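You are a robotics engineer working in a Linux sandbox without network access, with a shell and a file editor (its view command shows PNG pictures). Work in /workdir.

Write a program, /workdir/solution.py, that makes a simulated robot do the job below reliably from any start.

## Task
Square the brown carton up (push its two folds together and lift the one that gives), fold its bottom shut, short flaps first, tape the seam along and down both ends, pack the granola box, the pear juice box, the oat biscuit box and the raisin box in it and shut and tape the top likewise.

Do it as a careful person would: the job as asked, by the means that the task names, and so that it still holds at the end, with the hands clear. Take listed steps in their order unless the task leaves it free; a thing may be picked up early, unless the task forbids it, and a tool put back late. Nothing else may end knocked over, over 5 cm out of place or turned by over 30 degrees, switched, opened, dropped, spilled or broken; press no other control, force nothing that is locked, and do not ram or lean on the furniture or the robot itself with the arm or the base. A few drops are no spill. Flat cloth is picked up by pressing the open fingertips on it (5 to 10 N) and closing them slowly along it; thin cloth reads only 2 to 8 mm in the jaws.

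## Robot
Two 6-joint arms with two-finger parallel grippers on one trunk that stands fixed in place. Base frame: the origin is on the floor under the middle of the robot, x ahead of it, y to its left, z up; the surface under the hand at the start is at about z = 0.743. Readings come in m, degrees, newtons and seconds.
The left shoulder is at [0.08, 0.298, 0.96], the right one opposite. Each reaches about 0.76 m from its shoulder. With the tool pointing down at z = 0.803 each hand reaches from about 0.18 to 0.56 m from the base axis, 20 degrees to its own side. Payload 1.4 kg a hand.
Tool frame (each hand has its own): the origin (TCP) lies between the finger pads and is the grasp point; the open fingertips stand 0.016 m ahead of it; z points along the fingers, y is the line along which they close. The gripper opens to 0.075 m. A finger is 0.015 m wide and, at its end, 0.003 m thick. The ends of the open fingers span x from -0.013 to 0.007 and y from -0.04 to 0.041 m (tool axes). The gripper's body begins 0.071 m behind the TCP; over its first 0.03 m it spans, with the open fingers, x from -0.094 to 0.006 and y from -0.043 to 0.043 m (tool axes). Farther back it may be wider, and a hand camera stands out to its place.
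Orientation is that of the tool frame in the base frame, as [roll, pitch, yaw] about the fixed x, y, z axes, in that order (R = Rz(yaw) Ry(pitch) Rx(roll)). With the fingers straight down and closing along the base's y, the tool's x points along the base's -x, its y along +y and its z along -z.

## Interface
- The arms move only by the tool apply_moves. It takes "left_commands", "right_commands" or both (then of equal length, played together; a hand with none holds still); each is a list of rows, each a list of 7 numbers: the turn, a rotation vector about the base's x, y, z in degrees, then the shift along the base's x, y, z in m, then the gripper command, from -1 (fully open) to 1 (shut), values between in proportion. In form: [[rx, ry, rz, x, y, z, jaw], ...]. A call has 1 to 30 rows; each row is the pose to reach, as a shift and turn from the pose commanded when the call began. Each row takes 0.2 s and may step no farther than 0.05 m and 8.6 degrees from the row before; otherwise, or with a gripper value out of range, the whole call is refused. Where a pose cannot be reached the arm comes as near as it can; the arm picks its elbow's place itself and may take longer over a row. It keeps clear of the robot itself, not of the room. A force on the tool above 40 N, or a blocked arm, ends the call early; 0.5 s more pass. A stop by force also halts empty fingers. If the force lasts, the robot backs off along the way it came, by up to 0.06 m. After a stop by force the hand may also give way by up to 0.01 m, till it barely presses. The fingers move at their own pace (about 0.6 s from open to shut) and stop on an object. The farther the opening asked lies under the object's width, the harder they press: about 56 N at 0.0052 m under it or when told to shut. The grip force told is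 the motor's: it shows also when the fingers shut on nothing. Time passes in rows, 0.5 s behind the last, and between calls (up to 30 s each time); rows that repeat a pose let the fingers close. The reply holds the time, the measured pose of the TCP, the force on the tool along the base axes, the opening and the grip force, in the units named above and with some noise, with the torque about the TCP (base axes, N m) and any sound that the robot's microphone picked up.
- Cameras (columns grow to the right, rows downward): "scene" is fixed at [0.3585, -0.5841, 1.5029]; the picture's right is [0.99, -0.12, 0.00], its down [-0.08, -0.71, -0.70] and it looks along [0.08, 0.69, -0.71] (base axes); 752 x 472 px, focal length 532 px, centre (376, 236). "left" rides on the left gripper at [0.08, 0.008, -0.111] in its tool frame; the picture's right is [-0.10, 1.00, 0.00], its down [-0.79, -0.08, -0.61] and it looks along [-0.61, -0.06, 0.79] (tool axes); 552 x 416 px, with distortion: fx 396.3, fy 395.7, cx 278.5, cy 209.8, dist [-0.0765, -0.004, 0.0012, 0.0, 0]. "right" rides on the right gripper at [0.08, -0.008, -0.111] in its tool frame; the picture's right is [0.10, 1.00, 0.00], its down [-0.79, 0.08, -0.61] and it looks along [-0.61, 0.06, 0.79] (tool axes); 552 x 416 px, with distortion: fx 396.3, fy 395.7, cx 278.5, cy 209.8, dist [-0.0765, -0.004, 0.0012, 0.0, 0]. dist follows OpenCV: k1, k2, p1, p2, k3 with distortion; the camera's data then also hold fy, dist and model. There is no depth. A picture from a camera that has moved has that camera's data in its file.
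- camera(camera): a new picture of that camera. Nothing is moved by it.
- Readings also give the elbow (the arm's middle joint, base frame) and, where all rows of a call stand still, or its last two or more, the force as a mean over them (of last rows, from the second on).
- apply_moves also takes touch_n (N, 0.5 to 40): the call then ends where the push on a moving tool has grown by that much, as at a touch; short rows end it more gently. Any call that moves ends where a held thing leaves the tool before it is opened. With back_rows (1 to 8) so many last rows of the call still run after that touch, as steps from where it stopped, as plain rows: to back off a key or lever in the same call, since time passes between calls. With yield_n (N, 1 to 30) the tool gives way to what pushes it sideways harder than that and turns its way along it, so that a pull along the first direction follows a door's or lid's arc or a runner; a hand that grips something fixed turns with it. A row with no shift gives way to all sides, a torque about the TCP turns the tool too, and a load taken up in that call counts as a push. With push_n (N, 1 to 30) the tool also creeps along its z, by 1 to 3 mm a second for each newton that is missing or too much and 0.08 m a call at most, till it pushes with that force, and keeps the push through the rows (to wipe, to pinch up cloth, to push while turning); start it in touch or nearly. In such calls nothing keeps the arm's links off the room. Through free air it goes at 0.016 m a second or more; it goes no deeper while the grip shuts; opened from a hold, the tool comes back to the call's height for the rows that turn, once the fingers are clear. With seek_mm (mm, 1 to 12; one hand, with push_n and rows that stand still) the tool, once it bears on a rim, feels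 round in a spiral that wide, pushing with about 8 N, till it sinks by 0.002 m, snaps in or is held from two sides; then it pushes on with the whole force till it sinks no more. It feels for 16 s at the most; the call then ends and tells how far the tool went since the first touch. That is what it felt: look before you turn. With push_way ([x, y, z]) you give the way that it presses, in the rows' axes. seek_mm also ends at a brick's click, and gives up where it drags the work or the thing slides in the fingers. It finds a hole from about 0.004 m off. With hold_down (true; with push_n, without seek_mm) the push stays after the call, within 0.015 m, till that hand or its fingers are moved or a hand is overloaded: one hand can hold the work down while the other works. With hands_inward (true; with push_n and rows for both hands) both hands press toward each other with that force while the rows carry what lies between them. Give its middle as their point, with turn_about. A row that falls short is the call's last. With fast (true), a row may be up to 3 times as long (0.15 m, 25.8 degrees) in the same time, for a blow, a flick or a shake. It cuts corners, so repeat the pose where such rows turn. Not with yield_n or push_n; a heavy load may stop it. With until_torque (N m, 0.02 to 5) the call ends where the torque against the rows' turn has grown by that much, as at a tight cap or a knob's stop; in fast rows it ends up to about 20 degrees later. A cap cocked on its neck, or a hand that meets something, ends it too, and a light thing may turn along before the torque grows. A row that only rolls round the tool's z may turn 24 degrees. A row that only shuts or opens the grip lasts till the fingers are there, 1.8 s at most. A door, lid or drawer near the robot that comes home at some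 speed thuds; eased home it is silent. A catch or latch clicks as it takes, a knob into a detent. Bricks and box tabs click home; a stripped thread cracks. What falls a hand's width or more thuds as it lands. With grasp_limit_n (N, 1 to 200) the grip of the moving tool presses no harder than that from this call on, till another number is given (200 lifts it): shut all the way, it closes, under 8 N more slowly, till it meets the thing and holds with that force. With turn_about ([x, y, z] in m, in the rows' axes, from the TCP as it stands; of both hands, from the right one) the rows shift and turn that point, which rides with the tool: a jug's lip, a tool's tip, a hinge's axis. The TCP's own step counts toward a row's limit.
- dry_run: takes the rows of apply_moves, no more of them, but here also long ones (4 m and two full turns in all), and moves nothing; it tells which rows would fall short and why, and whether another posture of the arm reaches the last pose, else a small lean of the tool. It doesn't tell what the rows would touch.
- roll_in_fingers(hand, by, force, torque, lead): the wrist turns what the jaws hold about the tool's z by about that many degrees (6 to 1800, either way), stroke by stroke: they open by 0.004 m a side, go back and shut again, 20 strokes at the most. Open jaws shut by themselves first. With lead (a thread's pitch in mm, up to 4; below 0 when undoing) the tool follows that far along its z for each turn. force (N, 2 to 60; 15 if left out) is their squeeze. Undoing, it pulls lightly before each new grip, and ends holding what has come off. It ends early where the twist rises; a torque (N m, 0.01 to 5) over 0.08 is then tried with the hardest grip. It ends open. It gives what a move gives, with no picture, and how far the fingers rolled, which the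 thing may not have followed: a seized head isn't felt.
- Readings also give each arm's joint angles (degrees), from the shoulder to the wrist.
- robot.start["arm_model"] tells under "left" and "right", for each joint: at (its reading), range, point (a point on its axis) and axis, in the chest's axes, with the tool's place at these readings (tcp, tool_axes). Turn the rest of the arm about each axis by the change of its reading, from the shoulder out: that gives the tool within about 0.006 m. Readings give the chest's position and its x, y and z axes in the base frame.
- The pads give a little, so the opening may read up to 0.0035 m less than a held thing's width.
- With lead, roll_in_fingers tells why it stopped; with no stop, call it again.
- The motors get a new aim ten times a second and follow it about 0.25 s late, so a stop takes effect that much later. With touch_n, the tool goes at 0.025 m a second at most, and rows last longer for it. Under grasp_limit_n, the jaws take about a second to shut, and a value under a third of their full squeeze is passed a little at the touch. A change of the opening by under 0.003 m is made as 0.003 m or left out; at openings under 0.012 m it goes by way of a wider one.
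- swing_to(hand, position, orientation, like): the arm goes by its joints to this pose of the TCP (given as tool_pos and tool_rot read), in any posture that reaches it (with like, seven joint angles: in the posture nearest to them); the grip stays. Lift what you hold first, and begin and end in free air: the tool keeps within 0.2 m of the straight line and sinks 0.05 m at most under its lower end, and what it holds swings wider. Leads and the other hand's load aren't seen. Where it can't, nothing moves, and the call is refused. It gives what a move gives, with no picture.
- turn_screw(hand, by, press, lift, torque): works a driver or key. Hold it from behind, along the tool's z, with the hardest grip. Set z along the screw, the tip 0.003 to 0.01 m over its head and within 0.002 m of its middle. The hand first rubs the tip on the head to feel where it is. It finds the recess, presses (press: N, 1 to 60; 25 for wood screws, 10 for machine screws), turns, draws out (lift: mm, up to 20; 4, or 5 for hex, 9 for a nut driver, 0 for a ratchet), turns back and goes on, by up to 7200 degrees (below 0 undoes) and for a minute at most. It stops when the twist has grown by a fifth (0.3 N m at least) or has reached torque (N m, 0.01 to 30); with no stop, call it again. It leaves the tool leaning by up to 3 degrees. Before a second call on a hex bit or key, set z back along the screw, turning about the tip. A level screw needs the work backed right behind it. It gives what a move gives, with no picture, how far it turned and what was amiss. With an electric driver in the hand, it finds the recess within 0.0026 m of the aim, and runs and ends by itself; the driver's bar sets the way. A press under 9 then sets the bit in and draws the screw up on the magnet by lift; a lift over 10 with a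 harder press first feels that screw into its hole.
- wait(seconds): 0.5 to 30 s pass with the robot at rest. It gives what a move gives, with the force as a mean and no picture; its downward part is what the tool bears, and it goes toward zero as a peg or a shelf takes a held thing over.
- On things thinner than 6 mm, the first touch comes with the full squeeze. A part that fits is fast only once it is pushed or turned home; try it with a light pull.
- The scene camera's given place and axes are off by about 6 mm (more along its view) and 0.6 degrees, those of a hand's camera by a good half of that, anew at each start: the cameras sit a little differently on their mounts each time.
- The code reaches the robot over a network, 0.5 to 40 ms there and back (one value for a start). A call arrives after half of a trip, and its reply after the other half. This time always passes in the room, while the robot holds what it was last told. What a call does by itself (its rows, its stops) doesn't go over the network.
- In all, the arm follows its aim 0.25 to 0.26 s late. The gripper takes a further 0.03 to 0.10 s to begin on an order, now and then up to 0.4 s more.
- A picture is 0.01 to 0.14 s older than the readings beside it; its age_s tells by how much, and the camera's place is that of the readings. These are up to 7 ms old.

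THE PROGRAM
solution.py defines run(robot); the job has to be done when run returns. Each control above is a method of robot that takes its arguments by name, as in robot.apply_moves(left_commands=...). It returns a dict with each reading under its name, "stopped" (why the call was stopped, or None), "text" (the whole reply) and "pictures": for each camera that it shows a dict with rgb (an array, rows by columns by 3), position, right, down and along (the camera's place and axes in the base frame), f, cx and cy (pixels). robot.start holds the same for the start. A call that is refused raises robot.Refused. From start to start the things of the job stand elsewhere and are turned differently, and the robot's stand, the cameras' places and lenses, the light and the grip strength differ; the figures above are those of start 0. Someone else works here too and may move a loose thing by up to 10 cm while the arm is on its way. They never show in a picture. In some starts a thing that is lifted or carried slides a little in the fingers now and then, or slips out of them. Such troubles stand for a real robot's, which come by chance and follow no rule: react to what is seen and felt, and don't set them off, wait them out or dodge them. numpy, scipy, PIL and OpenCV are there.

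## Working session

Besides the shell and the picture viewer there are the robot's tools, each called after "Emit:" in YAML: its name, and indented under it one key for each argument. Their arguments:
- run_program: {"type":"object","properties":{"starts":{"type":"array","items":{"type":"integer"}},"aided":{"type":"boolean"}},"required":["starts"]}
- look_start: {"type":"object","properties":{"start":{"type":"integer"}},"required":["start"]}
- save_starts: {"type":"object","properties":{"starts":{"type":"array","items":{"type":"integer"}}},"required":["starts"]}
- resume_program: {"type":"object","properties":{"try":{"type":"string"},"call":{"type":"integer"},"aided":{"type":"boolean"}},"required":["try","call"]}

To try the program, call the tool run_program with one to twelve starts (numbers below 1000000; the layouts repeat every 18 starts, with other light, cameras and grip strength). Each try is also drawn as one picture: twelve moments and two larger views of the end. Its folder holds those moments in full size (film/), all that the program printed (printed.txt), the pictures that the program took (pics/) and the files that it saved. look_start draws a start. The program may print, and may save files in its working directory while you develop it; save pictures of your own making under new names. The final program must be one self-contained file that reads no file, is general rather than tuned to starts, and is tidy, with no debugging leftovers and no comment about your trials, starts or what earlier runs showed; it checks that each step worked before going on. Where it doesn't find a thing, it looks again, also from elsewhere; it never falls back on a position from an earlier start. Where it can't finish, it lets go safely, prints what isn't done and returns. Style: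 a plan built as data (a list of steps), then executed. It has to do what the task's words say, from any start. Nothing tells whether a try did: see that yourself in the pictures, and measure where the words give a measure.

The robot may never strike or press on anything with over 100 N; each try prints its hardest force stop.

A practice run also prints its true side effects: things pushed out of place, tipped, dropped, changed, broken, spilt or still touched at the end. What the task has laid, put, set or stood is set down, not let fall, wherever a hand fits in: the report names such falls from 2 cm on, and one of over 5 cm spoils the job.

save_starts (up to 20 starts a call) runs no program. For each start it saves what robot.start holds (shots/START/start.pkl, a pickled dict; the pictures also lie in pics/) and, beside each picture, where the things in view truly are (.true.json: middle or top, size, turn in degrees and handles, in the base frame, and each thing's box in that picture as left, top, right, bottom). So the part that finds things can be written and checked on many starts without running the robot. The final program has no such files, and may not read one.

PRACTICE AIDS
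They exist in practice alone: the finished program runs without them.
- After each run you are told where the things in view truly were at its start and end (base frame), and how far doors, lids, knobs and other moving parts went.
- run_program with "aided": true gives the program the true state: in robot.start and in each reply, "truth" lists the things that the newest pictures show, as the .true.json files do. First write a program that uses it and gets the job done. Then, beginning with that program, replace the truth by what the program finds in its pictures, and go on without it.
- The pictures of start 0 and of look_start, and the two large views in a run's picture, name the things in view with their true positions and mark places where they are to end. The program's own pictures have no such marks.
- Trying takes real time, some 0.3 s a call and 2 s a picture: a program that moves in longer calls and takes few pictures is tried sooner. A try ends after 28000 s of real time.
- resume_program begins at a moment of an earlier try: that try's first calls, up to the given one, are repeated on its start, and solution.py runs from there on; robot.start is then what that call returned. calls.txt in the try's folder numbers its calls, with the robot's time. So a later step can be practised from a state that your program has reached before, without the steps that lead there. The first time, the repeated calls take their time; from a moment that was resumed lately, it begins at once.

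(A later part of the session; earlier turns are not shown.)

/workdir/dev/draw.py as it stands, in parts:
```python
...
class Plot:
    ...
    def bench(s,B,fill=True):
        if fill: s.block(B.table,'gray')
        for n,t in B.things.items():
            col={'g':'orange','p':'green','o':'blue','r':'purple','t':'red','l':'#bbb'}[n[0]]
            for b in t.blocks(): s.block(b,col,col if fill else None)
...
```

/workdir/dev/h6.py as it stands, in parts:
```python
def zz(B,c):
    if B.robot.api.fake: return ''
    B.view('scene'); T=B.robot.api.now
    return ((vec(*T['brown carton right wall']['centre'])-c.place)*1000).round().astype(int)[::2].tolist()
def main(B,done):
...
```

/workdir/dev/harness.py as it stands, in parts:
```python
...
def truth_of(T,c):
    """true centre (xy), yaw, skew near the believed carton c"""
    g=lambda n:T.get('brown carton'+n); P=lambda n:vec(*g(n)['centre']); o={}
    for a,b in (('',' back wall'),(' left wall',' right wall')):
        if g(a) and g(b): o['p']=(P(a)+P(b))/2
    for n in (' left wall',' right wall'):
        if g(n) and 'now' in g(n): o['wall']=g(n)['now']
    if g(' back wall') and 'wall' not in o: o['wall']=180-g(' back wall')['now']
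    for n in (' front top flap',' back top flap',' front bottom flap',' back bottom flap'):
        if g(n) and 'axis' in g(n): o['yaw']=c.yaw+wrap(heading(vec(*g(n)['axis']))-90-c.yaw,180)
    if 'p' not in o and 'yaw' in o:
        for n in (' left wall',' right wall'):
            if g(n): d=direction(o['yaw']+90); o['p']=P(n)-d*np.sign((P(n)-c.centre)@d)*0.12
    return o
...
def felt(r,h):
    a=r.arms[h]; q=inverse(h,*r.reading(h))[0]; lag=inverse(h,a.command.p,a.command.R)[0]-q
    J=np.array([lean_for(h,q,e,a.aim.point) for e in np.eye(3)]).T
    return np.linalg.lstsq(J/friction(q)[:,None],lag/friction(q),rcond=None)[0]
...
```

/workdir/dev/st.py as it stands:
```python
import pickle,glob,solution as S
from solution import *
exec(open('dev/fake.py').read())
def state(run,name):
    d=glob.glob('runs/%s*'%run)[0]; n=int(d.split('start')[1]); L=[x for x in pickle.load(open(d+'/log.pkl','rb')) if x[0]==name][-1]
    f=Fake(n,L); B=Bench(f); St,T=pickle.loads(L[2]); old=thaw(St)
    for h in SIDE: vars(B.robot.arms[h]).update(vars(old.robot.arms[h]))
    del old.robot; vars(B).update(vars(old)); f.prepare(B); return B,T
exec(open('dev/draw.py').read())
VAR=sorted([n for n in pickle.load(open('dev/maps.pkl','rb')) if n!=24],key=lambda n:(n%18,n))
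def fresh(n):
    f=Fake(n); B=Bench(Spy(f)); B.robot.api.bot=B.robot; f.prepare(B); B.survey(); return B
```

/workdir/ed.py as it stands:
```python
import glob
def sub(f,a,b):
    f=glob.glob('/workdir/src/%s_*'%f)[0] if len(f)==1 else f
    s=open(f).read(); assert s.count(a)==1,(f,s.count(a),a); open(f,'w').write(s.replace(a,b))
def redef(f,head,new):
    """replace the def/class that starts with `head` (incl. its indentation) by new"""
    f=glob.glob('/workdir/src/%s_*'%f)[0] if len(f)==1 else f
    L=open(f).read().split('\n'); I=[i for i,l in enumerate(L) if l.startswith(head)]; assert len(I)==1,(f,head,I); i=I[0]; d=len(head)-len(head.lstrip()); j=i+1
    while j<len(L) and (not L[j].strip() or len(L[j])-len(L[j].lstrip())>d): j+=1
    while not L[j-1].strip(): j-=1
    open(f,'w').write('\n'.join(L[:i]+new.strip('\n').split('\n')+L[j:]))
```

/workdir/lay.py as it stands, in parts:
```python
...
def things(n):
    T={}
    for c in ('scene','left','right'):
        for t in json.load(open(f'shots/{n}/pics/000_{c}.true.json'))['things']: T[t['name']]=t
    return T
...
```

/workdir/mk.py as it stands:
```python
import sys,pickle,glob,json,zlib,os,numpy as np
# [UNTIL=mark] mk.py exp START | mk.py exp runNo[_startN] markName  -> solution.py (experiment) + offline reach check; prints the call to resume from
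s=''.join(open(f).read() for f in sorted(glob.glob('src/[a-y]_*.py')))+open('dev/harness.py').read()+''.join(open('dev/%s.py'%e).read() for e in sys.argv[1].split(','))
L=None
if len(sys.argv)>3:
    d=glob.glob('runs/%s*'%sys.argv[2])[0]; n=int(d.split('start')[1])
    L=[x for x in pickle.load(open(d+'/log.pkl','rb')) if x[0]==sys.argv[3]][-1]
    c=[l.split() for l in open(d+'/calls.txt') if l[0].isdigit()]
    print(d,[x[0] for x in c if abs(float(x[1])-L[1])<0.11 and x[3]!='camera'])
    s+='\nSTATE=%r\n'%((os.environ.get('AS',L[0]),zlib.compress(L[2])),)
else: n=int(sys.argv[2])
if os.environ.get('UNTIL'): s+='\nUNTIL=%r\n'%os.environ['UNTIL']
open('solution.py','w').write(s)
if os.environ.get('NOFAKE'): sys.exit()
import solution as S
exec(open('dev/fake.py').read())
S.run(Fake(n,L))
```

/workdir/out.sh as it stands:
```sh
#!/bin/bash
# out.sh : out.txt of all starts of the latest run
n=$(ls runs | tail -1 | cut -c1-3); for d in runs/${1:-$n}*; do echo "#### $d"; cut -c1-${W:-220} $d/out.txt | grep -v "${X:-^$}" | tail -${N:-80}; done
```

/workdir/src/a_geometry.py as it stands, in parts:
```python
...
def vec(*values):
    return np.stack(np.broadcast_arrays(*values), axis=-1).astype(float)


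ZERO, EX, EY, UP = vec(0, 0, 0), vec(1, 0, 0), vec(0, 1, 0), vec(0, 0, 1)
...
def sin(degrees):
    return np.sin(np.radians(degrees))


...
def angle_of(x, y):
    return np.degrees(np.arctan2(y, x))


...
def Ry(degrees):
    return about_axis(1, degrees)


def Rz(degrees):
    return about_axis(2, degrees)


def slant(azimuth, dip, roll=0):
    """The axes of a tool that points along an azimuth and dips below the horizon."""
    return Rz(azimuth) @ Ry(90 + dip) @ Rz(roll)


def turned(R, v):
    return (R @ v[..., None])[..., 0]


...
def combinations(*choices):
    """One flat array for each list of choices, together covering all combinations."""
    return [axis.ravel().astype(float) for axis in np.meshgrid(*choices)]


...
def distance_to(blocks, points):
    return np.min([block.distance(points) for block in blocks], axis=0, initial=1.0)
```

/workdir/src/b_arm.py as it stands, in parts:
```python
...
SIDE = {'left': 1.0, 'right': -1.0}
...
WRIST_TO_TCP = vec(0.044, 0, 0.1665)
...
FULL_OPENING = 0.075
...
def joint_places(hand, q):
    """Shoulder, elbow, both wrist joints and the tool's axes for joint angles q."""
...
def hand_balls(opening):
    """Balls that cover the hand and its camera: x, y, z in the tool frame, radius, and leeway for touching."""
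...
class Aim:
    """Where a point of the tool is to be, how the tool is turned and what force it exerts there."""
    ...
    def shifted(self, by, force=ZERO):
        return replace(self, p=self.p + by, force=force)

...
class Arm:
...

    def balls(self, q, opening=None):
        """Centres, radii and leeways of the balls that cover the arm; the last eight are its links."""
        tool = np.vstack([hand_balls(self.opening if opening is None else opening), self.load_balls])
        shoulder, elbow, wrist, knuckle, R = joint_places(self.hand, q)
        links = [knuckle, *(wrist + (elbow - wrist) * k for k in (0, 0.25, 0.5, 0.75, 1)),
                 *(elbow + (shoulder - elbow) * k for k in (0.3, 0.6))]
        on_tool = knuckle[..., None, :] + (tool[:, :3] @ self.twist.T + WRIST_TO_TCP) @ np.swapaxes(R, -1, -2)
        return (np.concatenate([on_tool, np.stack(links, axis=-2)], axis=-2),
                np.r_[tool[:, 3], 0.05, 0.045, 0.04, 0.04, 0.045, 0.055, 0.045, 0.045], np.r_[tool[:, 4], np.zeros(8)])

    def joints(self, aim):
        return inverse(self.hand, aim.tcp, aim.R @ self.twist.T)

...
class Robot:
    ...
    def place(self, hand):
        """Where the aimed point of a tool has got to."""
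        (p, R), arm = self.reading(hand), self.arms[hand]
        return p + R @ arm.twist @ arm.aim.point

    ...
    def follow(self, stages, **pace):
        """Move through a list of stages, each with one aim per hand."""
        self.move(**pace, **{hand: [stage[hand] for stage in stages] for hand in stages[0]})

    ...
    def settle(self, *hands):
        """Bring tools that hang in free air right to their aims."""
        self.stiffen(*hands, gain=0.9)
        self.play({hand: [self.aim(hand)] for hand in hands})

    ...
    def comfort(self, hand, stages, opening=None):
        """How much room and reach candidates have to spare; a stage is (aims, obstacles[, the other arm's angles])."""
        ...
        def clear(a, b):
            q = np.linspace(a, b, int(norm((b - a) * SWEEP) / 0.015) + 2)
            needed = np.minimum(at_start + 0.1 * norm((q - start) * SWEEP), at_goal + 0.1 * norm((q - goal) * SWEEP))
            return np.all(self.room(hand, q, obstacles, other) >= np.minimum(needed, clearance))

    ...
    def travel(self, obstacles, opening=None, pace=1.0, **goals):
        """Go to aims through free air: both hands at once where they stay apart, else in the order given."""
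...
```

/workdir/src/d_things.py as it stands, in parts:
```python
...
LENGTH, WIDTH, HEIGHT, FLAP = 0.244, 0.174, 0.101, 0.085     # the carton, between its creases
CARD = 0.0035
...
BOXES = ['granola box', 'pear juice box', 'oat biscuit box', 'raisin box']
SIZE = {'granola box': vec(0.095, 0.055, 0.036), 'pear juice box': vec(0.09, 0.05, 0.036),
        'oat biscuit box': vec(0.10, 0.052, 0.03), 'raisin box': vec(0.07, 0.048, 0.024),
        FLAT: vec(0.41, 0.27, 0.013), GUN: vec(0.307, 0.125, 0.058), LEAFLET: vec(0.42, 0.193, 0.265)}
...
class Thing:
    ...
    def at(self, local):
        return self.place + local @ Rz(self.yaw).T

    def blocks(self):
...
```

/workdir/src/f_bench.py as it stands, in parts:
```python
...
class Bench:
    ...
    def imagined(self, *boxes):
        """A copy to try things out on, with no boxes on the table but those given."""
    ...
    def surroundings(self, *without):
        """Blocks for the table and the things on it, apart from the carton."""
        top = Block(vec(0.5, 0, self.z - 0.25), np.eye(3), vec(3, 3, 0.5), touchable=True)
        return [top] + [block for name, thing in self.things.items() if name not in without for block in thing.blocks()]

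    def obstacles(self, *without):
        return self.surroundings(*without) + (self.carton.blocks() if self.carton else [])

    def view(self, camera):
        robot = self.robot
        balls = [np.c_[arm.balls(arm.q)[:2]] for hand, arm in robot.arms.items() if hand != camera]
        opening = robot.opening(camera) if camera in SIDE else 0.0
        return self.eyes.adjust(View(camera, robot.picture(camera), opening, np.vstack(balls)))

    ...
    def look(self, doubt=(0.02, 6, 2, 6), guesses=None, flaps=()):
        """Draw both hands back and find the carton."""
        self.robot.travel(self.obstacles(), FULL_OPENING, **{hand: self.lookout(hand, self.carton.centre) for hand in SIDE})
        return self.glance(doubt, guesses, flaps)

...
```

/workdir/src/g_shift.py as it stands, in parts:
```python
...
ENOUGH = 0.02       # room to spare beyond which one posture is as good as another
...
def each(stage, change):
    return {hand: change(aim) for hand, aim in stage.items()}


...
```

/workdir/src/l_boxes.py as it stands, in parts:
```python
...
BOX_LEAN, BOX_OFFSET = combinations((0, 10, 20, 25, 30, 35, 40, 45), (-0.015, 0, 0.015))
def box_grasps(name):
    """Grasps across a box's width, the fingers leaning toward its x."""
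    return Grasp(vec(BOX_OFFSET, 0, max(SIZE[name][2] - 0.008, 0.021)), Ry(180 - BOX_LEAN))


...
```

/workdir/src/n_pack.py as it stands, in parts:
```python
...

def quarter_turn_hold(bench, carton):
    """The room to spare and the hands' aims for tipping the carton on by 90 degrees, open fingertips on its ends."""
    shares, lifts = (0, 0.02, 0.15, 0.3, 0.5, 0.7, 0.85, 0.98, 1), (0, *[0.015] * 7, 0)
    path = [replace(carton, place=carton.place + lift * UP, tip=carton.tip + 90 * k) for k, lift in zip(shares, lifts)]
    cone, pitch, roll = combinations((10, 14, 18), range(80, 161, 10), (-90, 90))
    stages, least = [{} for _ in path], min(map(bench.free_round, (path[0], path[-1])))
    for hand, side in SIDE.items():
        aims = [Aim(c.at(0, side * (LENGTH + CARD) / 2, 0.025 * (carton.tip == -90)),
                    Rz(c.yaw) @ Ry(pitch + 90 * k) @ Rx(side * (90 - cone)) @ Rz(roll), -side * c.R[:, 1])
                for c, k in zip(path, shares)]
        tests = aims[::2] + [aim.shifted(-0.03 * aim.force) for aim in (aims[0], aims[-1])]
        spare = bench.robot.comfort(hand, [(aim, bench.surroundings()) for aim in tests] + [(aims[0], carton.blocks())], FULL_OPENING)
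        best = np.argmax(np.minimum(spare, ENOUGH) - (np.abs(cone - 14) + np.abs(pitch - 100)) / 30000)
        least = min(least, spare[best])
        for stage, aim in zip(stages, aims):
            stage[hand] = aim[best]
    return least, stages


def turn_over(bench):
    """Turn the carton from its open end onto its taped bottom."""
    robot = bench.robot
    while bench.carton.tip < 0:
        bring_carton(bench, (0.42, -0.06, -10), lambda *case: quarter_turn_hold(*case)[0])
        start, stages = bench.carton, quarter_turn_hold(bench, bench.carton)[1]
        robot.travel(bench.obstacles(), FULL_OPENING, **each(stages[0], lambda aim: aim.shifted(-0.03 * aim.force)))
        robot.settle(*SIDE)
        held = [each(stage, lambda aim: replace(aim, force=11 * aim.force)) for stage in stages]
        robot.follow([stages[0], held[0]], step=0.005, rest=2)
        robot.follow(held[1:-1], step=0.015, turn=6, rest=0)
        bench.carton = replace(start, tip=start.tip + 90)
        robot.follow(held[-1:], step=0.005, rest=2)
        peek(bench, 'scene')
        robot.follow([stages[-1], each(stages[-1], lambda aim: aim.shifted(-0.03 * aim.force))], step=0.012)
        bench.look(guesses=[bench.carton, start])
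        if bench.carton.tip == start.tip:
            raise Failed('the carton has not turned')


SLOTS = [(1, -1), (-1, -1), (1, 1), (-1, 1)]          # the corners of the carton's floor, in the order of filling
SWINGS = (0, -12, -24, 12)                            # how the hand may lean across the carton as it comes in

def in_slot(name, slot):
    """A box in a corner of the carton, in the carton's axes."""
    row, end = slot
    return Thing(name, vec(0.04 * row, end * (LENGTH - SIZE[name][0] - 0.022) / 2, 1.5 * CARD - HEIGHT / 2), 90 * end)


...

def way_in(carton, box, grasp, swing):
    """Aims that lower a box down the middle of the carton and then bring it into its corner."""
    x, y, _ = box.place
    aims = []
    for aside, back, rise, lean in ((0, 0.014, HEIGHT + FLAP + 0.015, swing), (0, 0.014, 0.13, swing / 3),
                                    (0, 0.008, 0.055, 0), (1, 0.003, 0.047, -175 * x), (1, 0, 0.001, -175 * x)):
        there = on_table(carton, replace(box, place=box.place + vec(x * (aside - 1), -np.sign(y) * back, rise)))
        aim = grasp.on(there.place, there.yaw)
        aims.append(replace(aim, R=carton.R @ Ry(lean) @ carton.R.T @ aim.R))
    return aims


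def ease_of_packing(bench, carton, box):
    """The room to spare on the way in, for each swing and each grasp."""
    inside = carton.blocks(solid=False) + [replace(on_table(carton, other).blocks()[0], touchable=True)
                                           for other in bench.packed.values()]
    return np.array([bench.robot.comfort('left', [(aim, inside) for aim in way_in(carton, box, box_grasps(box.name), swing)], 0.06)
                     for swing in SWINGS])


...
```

```bash
cd /workdir
python3 - <<'E'
from ed import *
redef('b','    def balls','''
    def balls(self, q, opening=None):
        """Centres, radii and leeways of the balls that cover the hand, its load and, last, the arm's links."""
        tool = np.vstack([hand_balls(self.opening if opening is None else opening), self.load_balls])
        shoulder, elbow, wrist, knuckle, R = joint_places(self.hand, q)
        motor = knuckle - 0.068 * (R @ Rz(-q[..., 5]))[..., 0]
        links = [motor, knuckle, *(wrist + (elbow - wrist) * k for k in (0, 0.25, 0.5, 0.75, 1)),
                 *(elbow + (shoulder - elbow) * k for k in (0.3, 0.6))]
        on_tool = knuckle[..., None, :] + (tool[:, :3] @ self.twist.T + WRIST_TO_TCP) @ np.swapaxes(R, -1, -2)
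        return (np.concatenate([on_tool, np.stack(links, axis=-2)], axis=-2),
                np.r_[tool[:, 3], 0.04, 0.04, 0.045, 0.04, 0.04, 0.045, 0.055, 0.045, 0.045], np.r_[tool[:, 4], np.zeros(9)])
''')
redef('n','def quarter_turn_hold','''
def pivot_hold(bench, carton):
    """The room to spare and the hands' aims for tipping the carton on by 90 degrees.

    It hangs between two shut fingertips, off its middle so that its weight helps. Only nearly level fingers hold it.
    """
    shares = np.linspace(0, 1, 9)
    path = [replace(carton, place=carton.place + 0.008 * sin(180 * k) * UP, tip=carton.tip + 90 * k) for k in shares]
    x, z = (0.055, 0.01) if carton.tip < -90 else (0.01, 0.042)
    cone, dip, roll = combinations((14, 20, 26), (0, 8), range(-90, 1, 30))
    stages, least = [{} for _ in path], min(map(bench.free_round, (path[0], path[-1])))
    for hand, side in SIDE.items():
        aims = [Aim(c.at(x, side * (LENGTH + CARD) / 2, z),
                    slant(c.yaw - side * (90 - cone), dip, -side * (roll + 90 * k)), -side * c.R[:, 1])
                for c, k in zip(path, shares)]
        tests = aims[::2] + [aim.shifted(-0.03 * aim.force) for aim in (aims[0], aims[-1])]
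        spare = bench.robot.comfort(hand, [(aim, bench.surroundings()) for aim in tests], 0.0)
        best = np.argmax(np.minimum(spare, ENOUGH) - (cone + dip) / 30000)
        least = min(least, spare[best])
        for stage, aim in zip(stages, aims):
            stage[hand] = aim[best]
    return least, stages
''')
s=open('src/n_pack.py').read().replace('quarter_turn_hold','pivot_hold').replace('robot.travel(bench.obstacles(), FULL_OPENING, **each(stages[0]','robot.travel(bench.obstacles(), 0.0, **each(stages[0]').replace('force=11 *','force=9 *'); open('src/n_pack.py','w').write(s)
E
cat > dev/h5.py <<'E'
def fingers(B,c):
    if B.robot.api.fake: return
    B.view('scene'); r=B.robot; T=r.api.now; o=''; mm=lambda p:((p-c.place)@Rz(c.yaw)*1000).round().astype(int)
    for h in SIDE: o+=' %s %s F%s'%(h[0],mm(r.place(h)),felt(r,h).round().astype(int))
    P=lambda n:mm(vec(*T['brown carton right '+n]['centre']))
    try: d=P('top flap')-P('wall'); print(o,P('wall'),'tip %.0f'%angle_of(d[2],d[0]))
    except KeyError: print(o)
def main(B,done):
  for _ in 'ab':
    robot=B.robot; c=B.carton; sp,stages=pivot_hold(B,c); print(sp,[stages[0][h].R[:,2] for h in SIDE])
    robot.travel(B.obstacles(), 0.0, **each(stages[0], lambda aim: aim.shifted(-0.03 * aim.force)))
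    robot.settle(*SIDE)
    held = [each(stage, lambda aim: replace(aim, force=9 * aim.force)) for stage in stages]
    robot.follow([stages[0], held[0]], step=0.005, rest=2); fingers(B,c)
    for s in held[1:]:
        robot.follow([s],step=.012,turn=6); fingers(B,c)
    B.carton=replace(c,tip=c.tip+90)
    robot.follow([stages[-1], each(stages[-1], lambda aim: aim.shifted(-0.03 * aim.force))], step=0.012)
    B.look()
E
cat > /tmp/e.py <<'E'
exec(open('dev/st.py').read())
B,T=state('063_start14','end')
for tip in (-180,-90):
  print(tip)
  for x in (.36,.42,.48,.54):
        print('  ',x,*[[round(pivot_hold(B.imagined(),replace(B.carton,place=vec(x,y,B.z),yaw=yaw,tip=tip))[0]*1000) for y in (-.18,-.12,-.06,0,.06,.12)] for yaw in (-20,0,20)])
E
python3 mk.py h5 063_start14 end; python3 /tmp/e.py
```

```text
runs/063_start14 ['274']
kinematics ok, cpu 2
-180
   0.36 [-91, -41, -176, -210, -113, -95] [-103, -81, -7, 12, -18, -69] [-104, -102, -102, -199, -154, -26]
   0.42 [-20, -4, -50, -68, -59, -87] [-86, -26, 16, 16, 11, -13] [-102, -97, -71, -54, -35, -2]
   0.48 [-1, -3, -12, -22, -46, -83] [-58, -13, 5, 4, 5, 4] [-120, -90, -58, -12, -1, 12]
   0.54 [-4, -4, -10, -4, -48, -101] [-9, -13, -5, -4, -5, -4] [-126, -106, -49, -8, -9, -3]
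-90
   0.36 [-82, -56, -146, -171, -129, -92] [-100, -72, -19, -4, -30, -59] [-104, -101, -121, -162, -131, -42]
   0.42 [-2, -7, -63, -80, -69, -84] [-82, -8, 7, 16, 2, 0] [-105, -94, -65, -69, -51, 7]
   0.48 [-1, -3, -23, -34, -38, -76] [-50, -7, 5, 4, 5, 4] [-112, -87, -51, -25, -13, 7]
   0.54 [-4, -4, -10, -4, -60, -110] [-51, -12, -5, -4, -5, -4] [-118, -101, -48, -5, -9, -3]
```

```bash
cd /workdir && python3 - <<'E'
from ed import *
sub('n','combinations((14, 20, 26), (0, 8), range(-90, 1, 30))','combinations(range(-20, 36, 5), (0, 8), range(-90, 1, 30))')
sub('n','(cone + dip) / 30000','(np.abs(cone) + dip) / 30000')
E
cat >> /tmp/e.py <<'E'
B.things.clear()
for tip in (-180,-90):
  print(tip)
  for x in (.36,.42,.48,.54):
        print('  ',x,*[[round(pivot_hold(B.imagined(),replace(B.carton,place=vec(x,y,B.z),yaw=yaw,tip=tip))[0]*1000) for y in (-.18,-.12,-.06,0,.06,.12)] for yaw in (-20,0,20)])
  st=pivot_hold(B,replace(B.carton,place=vec(.48,-.06,B.z),yaw=0,tip=tip))[1]
  for h in SIDE: print([B.robot.arms[h].joints(s[h])[0].round() for s in st[::4]])
E
python3 mk.py h5 063_start14 end; python3 /tmp/e.py
```

```text
runs/063_start14 ['274']
kinematics ok, cpu 2
-180
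   0.36 [-70, -41, -10, 9, -24, -81] [-91, -30, -3, 9, 3, -16] [-102, -91, -37, 11, -8, -26]
   0.42 [-12, 8, 11, 17, 11, -63] [-46, 11, 14, 18, 18, 13] [-97, -75, -9, 15, 12, 10]
   0.48 [-1, -3, -3, -2, 5, -42] [-5, 8, 5, 4, 5, 4] [-87, -55, -13, -4, 0, 12]
   0.54 [-4, -4, -10, -4, -3, -17] [-8, -5, -5, -4, -5, -4] [-99, -28, -13, -5, -9, -3]
-90
   0.36 [-41, -51, -7, 7, -10, -75] [-85, 3, 5, 9, 7, 7] [-103, -86, -17, 10, 0, -35]
   0.42 [-8, 6, 7, 10, 7, -56] [-29, 7, 8, 14, 18, 15] [-94, -68, -16, 13, 12, 7]
   0.48 [-1, -3, -3, -2, 5, -32] [-6, -2, 5, 4, 5, 4] [-84, -45, -4, -4, 0, 12]
   0.54 [-4, -4, -10, -4, -3, -14] [0, -8, -5, -4, -5, -4] [-90, -16, -4, -5, -9, -3]
-180
   0.36 [-70, -41, -10, 9, -24, -81] [-91, -30, -3, 9, 3, -16] [-102, -91, -37, 11, -8, -26]
   0.42 [-12, 8, 11, 17, 11, -63] [-46, 11, 14, 18, 18, 13] [-97, -75, 9, 15, 12, 10]
   0.48 [12, 13, 16, 21, 10, -42] [8, 20, 20, 20, 23, 23] [-87, -55, 8, 18, 23, 20]
   0.54 [21, 20, 23, 21, 12, -17] [13, 21, 24, 20, 26, 20] [-99, -28, 9, 20, 23, 21]
[array([-12.,  36., 143., -67.,  67.,  81.]), array([-11.,  19., 134., -42.,  69.,  35.]), array([ -8.,  39., 119., -47.,  71.,  -9.])]
[array([ -9.,  31., 147., -67., -73., -23.]), array([-10.,  18., 138., -45., -72.,  21.]), array([-10.,  41., 127., -53., -71.,  63.])]
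-90
   0.36 [-41, -51, -7, 7, -10, -75] [-85, 3, 5, 9, 7, 7] [-103, -86, -17, 10, 0, -35]
   0.42 [-8, 7, 7, 10, 7, -56] [-29, 12, 9, 14, 18, 15] [-94, -68, 7, 13, 12, 7]
   0.48 [12, 13, 15, 15, 11, -32] [7, 18, 18, 18, 18, 18] [-84, -45, 7, 18, 15, 15]
   0.54 [18, 18, 18, 18, 12, -14] [13, 18, 18, 18, 18, 18] [-90, -16, 10, 18, 18, 18]
[array([-10.,  41., 132., -54.,  74.,  58.]), array([ -9.,  36., 119., -38.,  75.,  13.]), array([ -7.,  55., 102., -38.,  76., -30.])]
[array([ -7.,  39., 147., -75., -73., -53.]), array([ -8.,  30., 138., -58., -72.,  -7.]), array([ -9.,  50., 122., -60., -71.,  37.])]
```

Emit:
resume_program:
  try: "063_start14"
  call: 274
  aided: true

```text
start 14: the program ran to its end; ended at 413 s after 51 calls; force stops 0; side effects: none; picture: runs/069_start14/film.png
truly, at the start (base frame, m): brown carton middle [0.406, -0.132, 0.732], turned -104.0 degrees; granola box middle [0.365, 0.134, 0.749], turned 25.0 degrees; brown carton inside top [0.362, -0.121, 0.819], turned -104.0 degrees; pear juice box middle [0.308, 0.313, 0.749], turned 147.0 degrees; oat biscuit box middle [0.606, 0.206, 0.746], turned 83.0 degrees; raisin box middle [0.521, 0.278, 0.743], turned 93.0 degrees; brown carton left bottom flap middle [0.327, -0.076, 0.739], turned to 0.0 degrees (shut 90.0, open 0.0); brown carton front bottom flap middle [0.315, -0.109, 0.732], turned to 0.0 degrees (shut 90.0, open 0.0); brown carton left wall middle [0.414, -0.098, 0.739], turned to 2.0 degrees (shut 90.0, open 0.0); brown carton back bottom flap middle [0.272, -0.274, 0.742], turned to 0.0 degrees (shut 90.0, open 0.0); brown carton right bottom flap middle [0.267, -0.309, 0.735], turned to -0.0 degrees (shut 90.0, open 0.0); brown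 carton back wall middle [0.363, -0.297, 0.742], turned to 178.0 degrees (shut 90.0, open 0.0); brown carton left top flap middle [0.502, -0.121, 0.739], turned to 0.0 degrees (shut 90.0, open 0.0); brown carton front top flap middle [0.497, -0.156, 0.732], turned to 0.0 degrees (shut 90.0, open 0.0); brown carton right wall middle [0.355, -0.331, 0.735], turned to 2.0 degrees (shut 90.0, open 0.0); brown carton back top flap middle [0.454, -0.32, 0.742], turned to 0.0 degrees (shut 90.0, open 0.0)
truly, at the end (base frame, m): brown carton middle [0.45, -0.059, 0.783], turned -93.0 degrees; granola box middle [0.365, 0.134, 0.749], turned 25.0 degrees; pear juice box middle [0.308, 0.313, 0.749], turned 147.0 degrees; oat biscuit box middle [0.606, 0.206, 0.746], turned 83.0 degrees; raisin box middle [0.521, 0.278, 0.743], turned 93.0 degrees; brown carton back top flap middle [0.277, -0.05, 0.877], turned to 0.4 degrees (shut 90.0, open 0.0); brown carton right top flap middle [0.358, -0.175, 0.873], turned to 1.5 degrees (shut 90.0, open 0.0); brown carton left top flap middle [0.369, 0.066, 0.873], turned to 1.4 degrees (shut 90.0, open 0.0); brown carton right wall middle [0.358, -0.176, 0.783], turned to 90.0 degrees (shut 90.0, open 0.0); brown carton back wall middle [0.277, -0.05, 0.783], turned to 90.0 degrees (shut 90.0, open 0.0); brown carton front top flap middle [0.449, -0.059, 0.877], turned to 1.2 degrees (shut 90.0, open 0.0); brown carton left wall middle [0.369, 0.067, 0.783], turned to 90.0 degrees (shut 90.0, open 0.0); brown carton right bottom flap middle [0.36, -0.133, 0.736], turned to 89.8 degrees (shut 90.0, open 0.0); brown carton back bottom flap middle [0.32, -0.052, 0.733], turned to 90.1 degrees (shut 90.0, open 0.0); brown carton front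 bottom flap middle [0.407, -0.057, 0.733], turned to 90.1 degrees (shut 90.0, open 0.0); brown carton left bottom flap middle [0.367, 0.024, 0.736], turned to 89.8 degrees (shut 90.0, open 0.0)
truly, parts that move: brown carton left bottom flap turns from 90 (shut) to 0 (open) degrees: 0 at the start, 0 to 89.9 on the way, 89.8 at the end; brown carton front bottom flap turns from 90 (shut) to 0 (open) degrees: 0 at the start, 0 to 90.2 on the way, 90.1 at the end; brown carton left wall turns from 90 (shut) to 0 (open) degrees: 2 at the start, 2 to 90 on the way, 90 at the end; brown carton back bottom flap turns from 90 (shut) to 0 (open) degrees: 0 at the start, 0 to 90.2 on the way, 90.1 at the end; brown carton right bottom flap turns from 90 (shut) to 0 (open) degrees: -0 at the start, -0 to 89.9 on the way, 89.8 at the end; brown carton back wall turns from 90 (shut) to 0 (open) degrees: 178 at the start, 90 to 178 on the way, 90 at the end; brown carton left top flap turns from 90 (shut) to 0 (open) degrees: 0 at the start, 0 to 1.4 on the way, 1.4 at the end; brown carton front top flap turns from 90 (shut) to 0 (open) degrees: 0 at the start, 0 to 1.3 on the way, 1.2 at the end
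```

```bash
cd /workdir && ./out.sh
```

```text
#### runs/069_start14
0.02004090931283697 [array([ 0.105, -0.985, -0.139]), array([ 0.479,  0.867, -0.139])]
 l [-60 123 122] F[  2 -12  -1] r [ -62 -117  125] F[ 2 10  0] [   0 -119  134] tip 180
 l [-57 122 155] F[ 0 -8  0] r [ -57 -119  161] F[-2  6  2] [   6 -120  155] tip -166
 l [-55 121 180] F[-2 -5  1] r [ -54 -121  182] F[-1  7  0] [   7 -121  161] tip -151
 l [-53 122 192] F[-2 -5  1] r [ -52 -122  196] F[0 8 2] [   2 -121  156] tip -132
 l [-47 123 199] F[-2 -5  0] r [ -49 -120  197] F[0 7 1] [ -37 -117  129] tip -85
 l [-38 124 193] F[-2 -6  2] r [ -44 -120  196] F[1 8 2] [ -42 -118  128] tip -76
 l [-29 125 180] F[-1 -7  3] r [ -34 -120  189] F[2 8 3] [ -42 -119  123] tip -67
 l [-20 125 162] F[-1 -7  3] r [ -25 -119  170] F[ 2 10  1] [ -35 -119  106] tip -65
 l [ -2 123 159] F[-1 -7 -2] r [  -9 -120  159] F[ 2 10 -2] [ -24 -118  100] tip -58
   see#12 t=382 [ 0.364 -0.057] yaw 0 skew -0 n0 f1 l1 r1 sup 0.59/121 | err [-3. -2.  3.] -0 wall 90.0 bb=90 fb=90 rb=90
0.006779883331756633 [array([ 0.006, -0.99 , -0.139]), array([ 0.333,  0.933, -0.139])]
 l [-49 123  96] F[  1 -10  -1] r [ -52 -118  103] F[ 3 11  0] [   6 -119   88] tip -89
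 l [-41 122 120] F[-1 -3  2] r [ -39 -120  126] F[0 7 0] [  12 -120   97] tip -74
 l [-35 123 137] F[-1 -5  2] r [ -40 -119  138] F[1 8 0] [   6 -120   99] tip -62
 l [-28 122 142] F[-2 -3  1] r [ -33 -121  147] F[ 2 10  1] [  -8 -121   91] tip -34
 l [-22 123 141] F[-2 -4  1] r [ -27 -121  147] F[ 4 11  2] [ -15 -121   89] tip -21
 l [-14 123 137] F[-1 -5  2] r [ -21 -120  143] F[ 5 12  3] [ -21 -120   84] tip -9
 l [ -6 123 126] F[ 0 -6  4] r [ -15 -121  132] F[ 8 14  6] [ -24 -120   76] tip 1
 l [  1 123 110] F[ 0 -7  3] r [  -7 -120  117] F[ 4 12  1] [ -21 -119   63] tip 7
 l [  8 123  99] F[ 1 -7  0] r [   1 -121  102] F[ 7 13  3] [  -6 -120   50] tip 0
   see#24 t=413 [ 0.364 -0.054] yaw -3 skew -0 n1 f0 l1 r1 sup 0.54/147 | err [0. 0. 2.] -0 wall 90.0 bb=90 fb=90 lb=90 rb=90
== mark end 413.2 cpu 4
```

```bash
cd /workdir
python3 - <<'E'
from ed import *
sub('n','(0.055, 0.01) if','(0.066, 0.0) if')
sub('n','(roll + 90 * k)','(roll + min(60, 120 * k))')
sub('n','range(-90, 1, 30))','range(-90, 31, 30))')
sub('n','(0.42, -0.06, -10)','(0.44, -0.04, 0)')
E
AS=upside V=3000 python3 mk.py h4 063_start14 end
```

```text
runs/063_start14 ['274']
  > choose_station (0.46 -0.06 1) -> (0.46 -0.06 1) spare 0.020
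  > choose_station (0.46 -0.06 1) -> (0.46 -0.06 1) spare 0.010
== mark flip 398.8 cpu 2
  File "/workdir/solution.py", line 1781, in bring_carton
    station, hinders = choose_station(bench, usual, room_for)
  File "/workdir/solution.py", line 2049, in g
    r=f(*a,**k)
  File "/workdir/solution.py", line 1774, in choose_station
    raise Failed('there is no place on the table for this work')
solution.Failed: there is no place on the table for this work

== mark end 398.8 cpu 10
```

```bash
cd /workdir && cat > /tmp/e.py <<'E'
exec(open('dev/st.py').read())
B,T=state('069_start14','end'); print({k:v for k,v in SIZE.items()}, BOXES)
B.things.clear()
for x,y,yaw in ((.41,-.03,-40),(.41,-.03,-30),(.44,0,-40),(.44,.06,-50),(.44,.12,-60),(.40,.06,-30)):
    c=replace(B.carton,place=vec(x,y,B.z),yaw=yaw); B.packed={}; o=[]
    for slot in SLOTS:
        box=in_slot(BOXES[0],slot); e=ease_of_packing(B,c,box); s,g=np.unravel_index(e.argmax(),e.shape); a=B.robot.arms['left']
        W=way_in(c,box,box_grasps(box.name)[g],SWINGS[s]); Q=np.array([a.joints(w)[0] for w in W]); ce,r,l=a.balls(Q,.06); d=distance_to(c.blocks(False),ce)-r+l
        o.append('%d(sw%d l%d o%d slack%d ball%s %d)'%(e.max()*1000,SWINGS[s],BOX_LEAN[g],BOX_OFFSET[g]*1000,min(a.joints(w)[1] for w in W),[int(i) for i in np.unravel_index(d.argmin(),d.shape)],d.min()*1000)); B.packed[slot]=box
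    print(x,y,yaw,*o)
E
python3 /tmp/e.py
```

```text
{'granola box': array([0.095, 0.055, 0.036]), 'pear juice box': array([0.09 , 0.05 , 0.036]), 'oat biscuit box': array([0.1  , 0.052, 0.03 ]), 'raisin box': array([0.07 , 0.048, 0.024]), 'flat carton': array([0.41 , 0.27 , 0.013]), 'tape gun': array([0.307, 0.125, 0.058]), 'leaflet': array([0.42 , 0.193, 0.265])} ['granola box', 'pear juice box', 'oat biscuit box', 'raisin box']
0.41 -0.03 -40 0(sw-12 l25 o15 slack18 ball[4, 13] -11) 0(sw-12 l25 o15 slack18 ball[4, 9] -11) 0(sw-12 l10 o-15 slack16 ball[4, 13] -11) 0(sw-12 l40 o0 slack11 ball[4, 13] 0)
0.41 -0.03 -30 0(sw-12 l25 o15 slack19 ball[4, 4] -11) 1(sw-12 l25 o0 slack22 ball[4, 13] 1) 0(sw-24 l45 o0 slack0 ball[4, 13] -41) 4(sw-24 l40 o0 slack4 ball[4, 13] 4)
0.44 0 -40 0(sw-12 l25 o15 slack14 ball[4, 13] -14) 0(sw-12 l25 o15 slack14 ball[4, 9] -11) 0(sw-12 l10 o-15 slack16 ball[4, 13] -10) 0(sw-12 l20 o-15 slack17 ball[4, 13] 0)
0.44 0.06 -50 0(sw-12 l25 o15 slack9 ball[4, 13] -23) 2(sw-12 l35 o15 slack3 ball[4, 13] 2) 0(sw-12 l10 o-15 slack22 ball[4, 9] -8) 7(sw0 l20 o-15 slack6 ball[4, 13] 7)
0.44 0.12 -60 0(sw-12 l0 o-15 slack0 ball[4, 4] -23) 0(sw-12 l0 o-15 slack0 ball[4, 9] -23) 3(sw0 l25 o0 slack23 ball[4, 9] 3) 8(sw0 l30 o0 slack28 ball[3, 2] 8)
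0.4 0.06 -30 0(sw0 l25 o15 slack8 ball[4, 4] -11) 0(sw0 l25 o15 slack8 ball[4, 9] -11) 0(sw0 l40 o0 slack0 ball[4, 13] -35) 0(sw-12 l40 o0 slack17 ball[4, 13] 0)
```

```bash
cd /workdir && python3 - <<'E'
from ed import *
redef('n','def way_in','''
def way_in(carton, box, grasp, swing):
    """Aims that lower a box down the middle of the carton and then bring it into its corner, tilted a little."""
    x, y, _ = box.place
    tilt, aims = 4 if x < 0 else -16, []
    for across, back, rise, lean in ((0, 0.014, HEIGHT + FLAP + 0.02, swing), (0, 0.014, 0.13, swing / 2 - 4),
                                     (0, 0.008, 0.06, -9), (x, 0.003, 0.05, tilt), (x, 0, 0.026 * abs(sin(tilt)), tilt)):
        R = carton.R @ Ry(lean) @ Rz(box.yaw)
        place = carton.at(across, y - np.sign(y) * back, box.place[2] + rise)
        aims.append(Aim(place + turned(R, grasp.p), R @ grasp.R, point=ZERO))
    return aims
''')
sub('n','SWINGS = (0, -12, -24, 12)     ','SWINGS = (0, -12, -24)         ')
E
NOFAKE=1 python3 mk.py h4 14; python3 /tmp/e.py
```

```text
{'granola box': array([0.095, 0.055, 0.036]), 'pear juice box': array([0.09 , 0.05 , 0.036]), 'oat biscuit box': array([0.1  , 0.052, 0.03 ]), 'raisin box': array([0.07 , 0.048, 0.024]), 'flat carton': array([0.41 , 0.27 , 0.013]), 'tape gun': array([0.307, 0.125, 0.058]), 'leaflet': array([0.42 , 0.193, 0.265])} ['granola box', 'pear juice box', 'oat biscuit box', 'raisin box']
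0.41 -0.03 -40 9(sw-12 l20 o-15 slack16 ball[4, 4] 9) 5(sw-12 l20 o-15 slack16 ball[4, 13] 5) 9(sw-12 l20 o-15 slack15 ball[4, 9] 9) 6(sw-12 l20 o-15 slack15 ball[4, 13] 6)
0.41 -0.03 -30 12(sw-12 l30 o0 slack24 ball[4, 4] 12) 7(sw-12 l20 o-15 slack19 ball[3, 8] 7) 8(sw-12 l20 o-15 slack9 ball[4, 13] 8) 6(sw-24 l35 o0 slack8 ball[3, 3] 6)
0.44 0 -40 9(sw-12 l20 o-15 slack13 ball[4, 4] 9) 4(sw-12 l20 o-15 slack13 ball[4, 13] 4) 9(sw-12 l20 o-15 slack17 ball[4, 9] 9) 7(sw-12 l20 o-15 slack17 ball[3, 3] 7)
0.44 0.06 -50 4(sw-12 l20 o-15 slack8 ball[4, 13] 4) 6(sw-12 l30 o0 slack4 ball[3, 8] 6) 13(sw0 l30 o0 slack12 ball[4, 9] 13) 7(sw0 l20 o-15 slack4 ball[3, 3] 7)
0.44 0.12 -60 0(sw0 l10 o15 slack0 ball[2, 9] -19) 0(sw0 l10 o15 slack0 ball[2, 9] -19) 13(sw0 l30 o0 slack27 ball[4, 9] 13) 7(sw0 l20 o-15 slack17 ball[3, 3] 7)
0.4 0.06 -30 9(sw0 l20 o-15 slack4 ball[4, 4] 9) 6(sw0 l20 o-15 slack4 ball[4, 13] 6) 9(sw-12 l20 o-15 slack22 ball[4, 9] 9) 6(sw-12 l20 o-15 slack22 ball[4, 13] 6)
```

```bash
cd /workdir && AS=upside V=3000 python3 mk.py h4 063_start14 end
```

```text
runs/063_start14 ['274']
  > choose_station (0.46 -0.06 1) -> (0.46 -0.06 1) spare 0.020
  > choose_station (0.46 -0.06 1) -> (0.46 -0.06 1) spare 0.010
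== mark flip 398.8 cpu 2
  > choose_station (0.46 -0.06 1) -> (0.41 -0.07 -40) spare 0.012
  > plan_shift (0.46 -0.06 1) -> (0.41 -0.07 -40)
  > pick_up pear juice box (0.31 0.31 327) off 0.000 dip 60
      pear juice box [0.    0.    0.028] [  0. 150.   0.] -12 [ 0. -0.  0.]
     packed:
== mark pack1 446.2 cpu 6
  > choose_station (0.41 -0.07 -40) -> (0.41 -0.07 -40) spare 0.012
  > pick_up raisin box (0.52 0.27 90) off -0.015 dip 65
      raisin box [-0.015  0.     0.021] [  0. 155.   0.] -12 [0. 0. 0.]
     packed:
== mark pack2 483.3 cpu 7
  > choose_station (0.41 -0.07 -40) -> (0.41 -0.07 -40) spare 0.012
  > pick_up granola box (0.36 0.13 25) off 0.015 dip 90
  > put_down (0.40 0.27 -4)
  > pick_up granola box (0.40 0.27 -4) off -0.015 dip 70
      granola box [-0.015  0.     0.028] [  0. 160.   0.] -12 [ 0.  0. -0.]
     packed:
== mark pack3 534.6 cpu 7
  > choose_station (0.41 -0.07 -40) -> (0.41 -0.07 -40) spare 0.012
  > drag_box oat biscuit box (0.60 0.20 81) -> (0.55 0.26 81)
  > pick_up oat biscuit box (0.55 0.26 81) off 0.000 dip 60
      oat biscuit box [0.    0.    0.022] [  0. 150.   0.] -12 [-0. -0.  0.]
     packed:
== mark pack4 575.3 cpu 8
== mark pack 575.3 cpu 8
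== mark end 575.3 cpu 8
```

Emit:
resume_program:
  try: "063_start14"
  call: 274
  aided: true

```text
start 14: the program ran to its end; ended at 500 s after 84 calls; force stops 0; side effects: none; picture: runs/070_start14/film.png
truly, at the start (base frame, m): brown carton middle [0.406, -0.132, 0.732], turned -104.0 degrees; granola box middle [0.365, 0.134, 0.749], turned 25.0 degrees; brown carton inside top [0.362, -0.121, 0.819], turned -104.0 degrees; pear juice box middle [0.308, 0.313, 0.749], turned 147.0 degrees; oat biscuit box middle [0.606, 0.206, 0.746], turned 83.0 degrees; raisin box middle [0.521, 0.278, 0.743], turned 93.0 degrees; brown carton left bottom flap middle [0.327, -0.076, 0.739], turned to 0.0 degrees (shut 90.0, open 0.0); brown carton front bottom flap middle [0.315, -0.109, 0.732], turned to 0.0 degrees (shut 90.0, open 0.0); brown carton left wall middle [0.414, -0.098, 0.739], turned to 2.0 degrees (shut 90.0, open 0.0); brown carton back bottom flap middle [0.272, -0.274, 0.742], turned to 0.0 degrees (shut 90.0, open 0.0); brown carton right bottom flap middle [0.267, -0.309, 0.735], turned to -0.0 degrees (shut 90.0, open 0.0); brown carton back wall middle [0.363, -0.297, 0.742], turned to 178.0 degrees (shut 90.0, open 0.0); brown carton left top flap middle [0.502, -0.121, 0.739], turned to 0.0 degrees (shut 90.0, open 0.0); brown carton front top flap middle [0.497, -0.156, 0.732], turned to 0.0 degrees (shut 90.0, open 0.0); brown carton right wall middle [0.355, -0.331, 0.735], turned to 2.0 degrees (shut 90.0, open 0.0); brown carton back top flap middle [0.454, -0.32, 0.742], turned to 0.0 degrees (shut 90.0, open 0.0)
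truly, at the end (base frame, m): brown carton middle [0.475, -0.117, 0.783], turned -125.0 degrees; oat biscuit box middle [0.606, 0.206, 0.746], turned 83.0 degrees; raisin box middle [0.521, 0.278, 0.743], turned 93.0 degrees; brown carton right top flap middle [0.335, -0.166, 0.873], turned to 1.4 degrees (shut 90.0, open 0.0); brown carton back top flap middle [0.333, -0.017, 0.877], turned to -0.5 degrees (shut 90.0, open 0.0); brown carton right wall middle [0.334, -0.167, 0.783], turned to 90.0 degrees (shut 90.0, open 0.0); brown carton front top flap middle [0.475, -0.117, 0.877], turned to 1.0 degrees (shut 90.0, open 0.0); brown carton back wall middle [0.333, -0.017, 0.783], turned to 90.0 degrees (shut 90.0, open 0.0); brown carton right bottom flap middle [0.359, -0.132, 0.736], turned to 89.8 degrees (shut 90.0, open 0.0); brown carton left top flap middle [0.474, 0.032, 0.873], turned to 1.4 degrees (shut 90.0, open 0.0); brown carton back bottom flap middle [0.369, -0.042, 0.733], turned to 90.1 degrees (shut 90.0, open 0.0); brown carton front bottom flap middle [0.44, -0.092, 0.733], turned to 90.1 degrees (shut 90.0, open 0.0); red tape gun middle [0.419, -0.446, 0.76], turned 54.0 degrees; brown carton left wall middle [0.474, 0.032, 0.783], turned to 90.0 degrees (shut 90.0, open 0.0); brown carton left bottom flap middle [0.45, -0.003, 0.736], turned to 89.8 degrees (shut 90.0, open 0.0)
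truly, parts that move: brown carton left bottom flap turns from 90 (shut) to 0 (open) degrees: 0 at the start, 0 to 89.9 on the way, 89.8 at the end; brown carton front bottom flap turns from 90 (shut) to 0 (open) degrees: 0 at the start, 0 to 90.2 on the way, 90.1 at the end; brown carton left wall turns from 90 (shut) to 0 (open) degrees: 2 at the start, 2 to 90 on the way, 90 at the end; brown carton back bottom flap turns from 90 (shut) to 0 (open) degrees: 0 at the start, 0 to 90.2 on the way, 90.1 at the end; brown carton right bottom flap turns from 90 (shut) to 0 (open) degrees: -0 at the start, -0 to 89.9 on the way, 89.8 at the end; brown carton back wall turns from 90 (shut) to 0 (open) degrees: 178 at the start, 90 to 178 on the way, 90 at the end; brown carton left top flap turns from 90 (shut) to 0 (open) degrees: 0 at the start, 0 to 1.4 on the way, 1.4 at the end; brown carton front top flap turns from 90 (shut) to 0 (open) degrees: 0 at the start, 0 to 1.3 on the way, 1 at the end
```

```bash
cd /workdir && ./out.sh
```

```text
#### runs/070_start14
  > choose_station (0.46 -0.06 1) -> (0.46 -0.06 1) spare 0.020
   peek#1 t=370 | err [-8. -0.  3.] 1 wall 90.0 bb=90 fb=90 rb=90
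   see#4 t=378 [ 0.469 -0.061] yaw 0 skew -1 n-2 f0 l1 r2 sup 0.63/144 | err [-4. -1.  3.] -0 wall 90.0 bb=90 fb=90 lb=90 rb=90
  > choose_station (0.47 -0.06 0) -> (0.47 -0.06 0) spare 0.009
   peek#5 t=394 | err [-6. -3.  2.] 0 wall 90.0 bb=90 fb=90 lb=90 rb=90 rt=4
   see#8 t=402 [ 0.472 -0.059] yaw 0 skew -0 n3 f0 l1 r3 sup 0.63/137 | err [-3. -1.  2.] -0 wall 90.0 bb=90 rb=90
== mark flip 402.2 cpu 3
  > choose_station (0.47 -0.06 0) -> (0.41 -0.07 -40) spare 0.010
  > plan_shift (0.47 -0.06 0) -> (0.41 -0.07 -40)
   see#11 t=425 [ 0.414 -0.079] yaw -38 skew 0 n2 f1 l3 r3 sup 0.60/165 | err [-3. -1.  2.] -1 wall 90.0 bb=90 fb=90 lb=90 rb=90
  > pick_up pear juice box (0.31 0.31 327) off 0.000 dip 60
   locate pear juice box 13 0.91 29
   spot pear juice box gran -2,-4,-0 | pear 2,-2,-0 | oat  -2,-8,-2 | rais -1,-6,-3 | tape -1,-0,0 | leaf -3,-4,0 | z 2
   peek#15 t=444 | err [-3. -1.  2.] -1 wall 90.0 bb=90 fb=90 lb=90 rb=90
   peek#17 t=448 | err [-3. -1.  2.] -1 wall 90.0 bb=90 fb=90 lb=90 rb=90
   peek#19 t=451 | err [-3. -1.  2.] -1 wall 90.0 bb=90 fb=90 lb=90 rb=90
      pear juice box [0.    0.    0.028] [  0. 150.   0.] -12 [ 0.399  0.488 -2.05 ]
   peek#20 t=456 | err [-3. -1.  2.] -1 wall 90.0 bb=90 fb=90 lb=90 rb=90
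     packed: pear [ 35. -58. -29.] yaw 1 tilt 0 |
   see#23 t=459 [ 0.414 -0.078] yaw -37 skew 0 n2 f1 l3 r3 sup 0.59/152 | err [-3. -0.  2.] -1 wall 90.0 bb=90 fb=90 lb=90 rb=90
== mark pack1 458.9 cpu 9
  > choose_station (0.41 -0.08 -37) -> (0.41 -0.08 -37) spare 0.011
  > pick_up granola box (0.36 0.13 25) off 0.000 dip 60
   locate granola box 13 0.9 27
   spot granola box gran 1,-4,-0 | oat  -2,-8,-2 | rais -1,-6,-3 | tape -1,-0,0 | leaf -3,-4,0 | z -5
   peek#27 t=485 | err [-3. -0.  2.] -1 wall 90.0 bb=90 fb=90 lb=90 rb=90
   peek#29 t=490 | err [-1. -2.  2.] -1 wall 90.0 bb=90 fb=90 lb=90 rb=90
   peek#31 t=492 | err [ 1. -4.  2.] -1 wall 90.0 bb=90 fb=90 lb=90 rb=90
      granola box [0.    0.    0.028] [  0. 150.   0.] -12 [-1.401 -0.762 -0.613]
   peek#32 t=497 | err [ 10. -10.   2.] -2 wall 90.0 bb=90 fb=90 lb=90 rb=90
     packed: gran [-49. -57. -29.] yaw 1 tilt 0 |
   see#35 t=500 [ 0.4   -0.068] yaw -36 skew -0 n2 f1 l3 r3 sup 0.58/140 | err [-4. -0.  2.] -1 wall 90.0 bb=90 fb=90 lb=90 rb=90
== mark pack2 500.4 cpu 10
  > choose_station (0.40 -0.07 -36) -> (0.40 -0.07 -36) spare 0.012
  File "solution.py", line 1922, in pack
    pack_a_box(bench)
  File "solution.py", line 1895, in pack_a_box
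    move_box(bench, bench.loose_boxes()[0].name, best_grasp)
  File "solution.py", line 1742, in move_box
    raise Failed(f'there is no place for the {name}')
<run_path>.Failed: there is no place for the raisin box
== mark end 500.4 cpu 13
```

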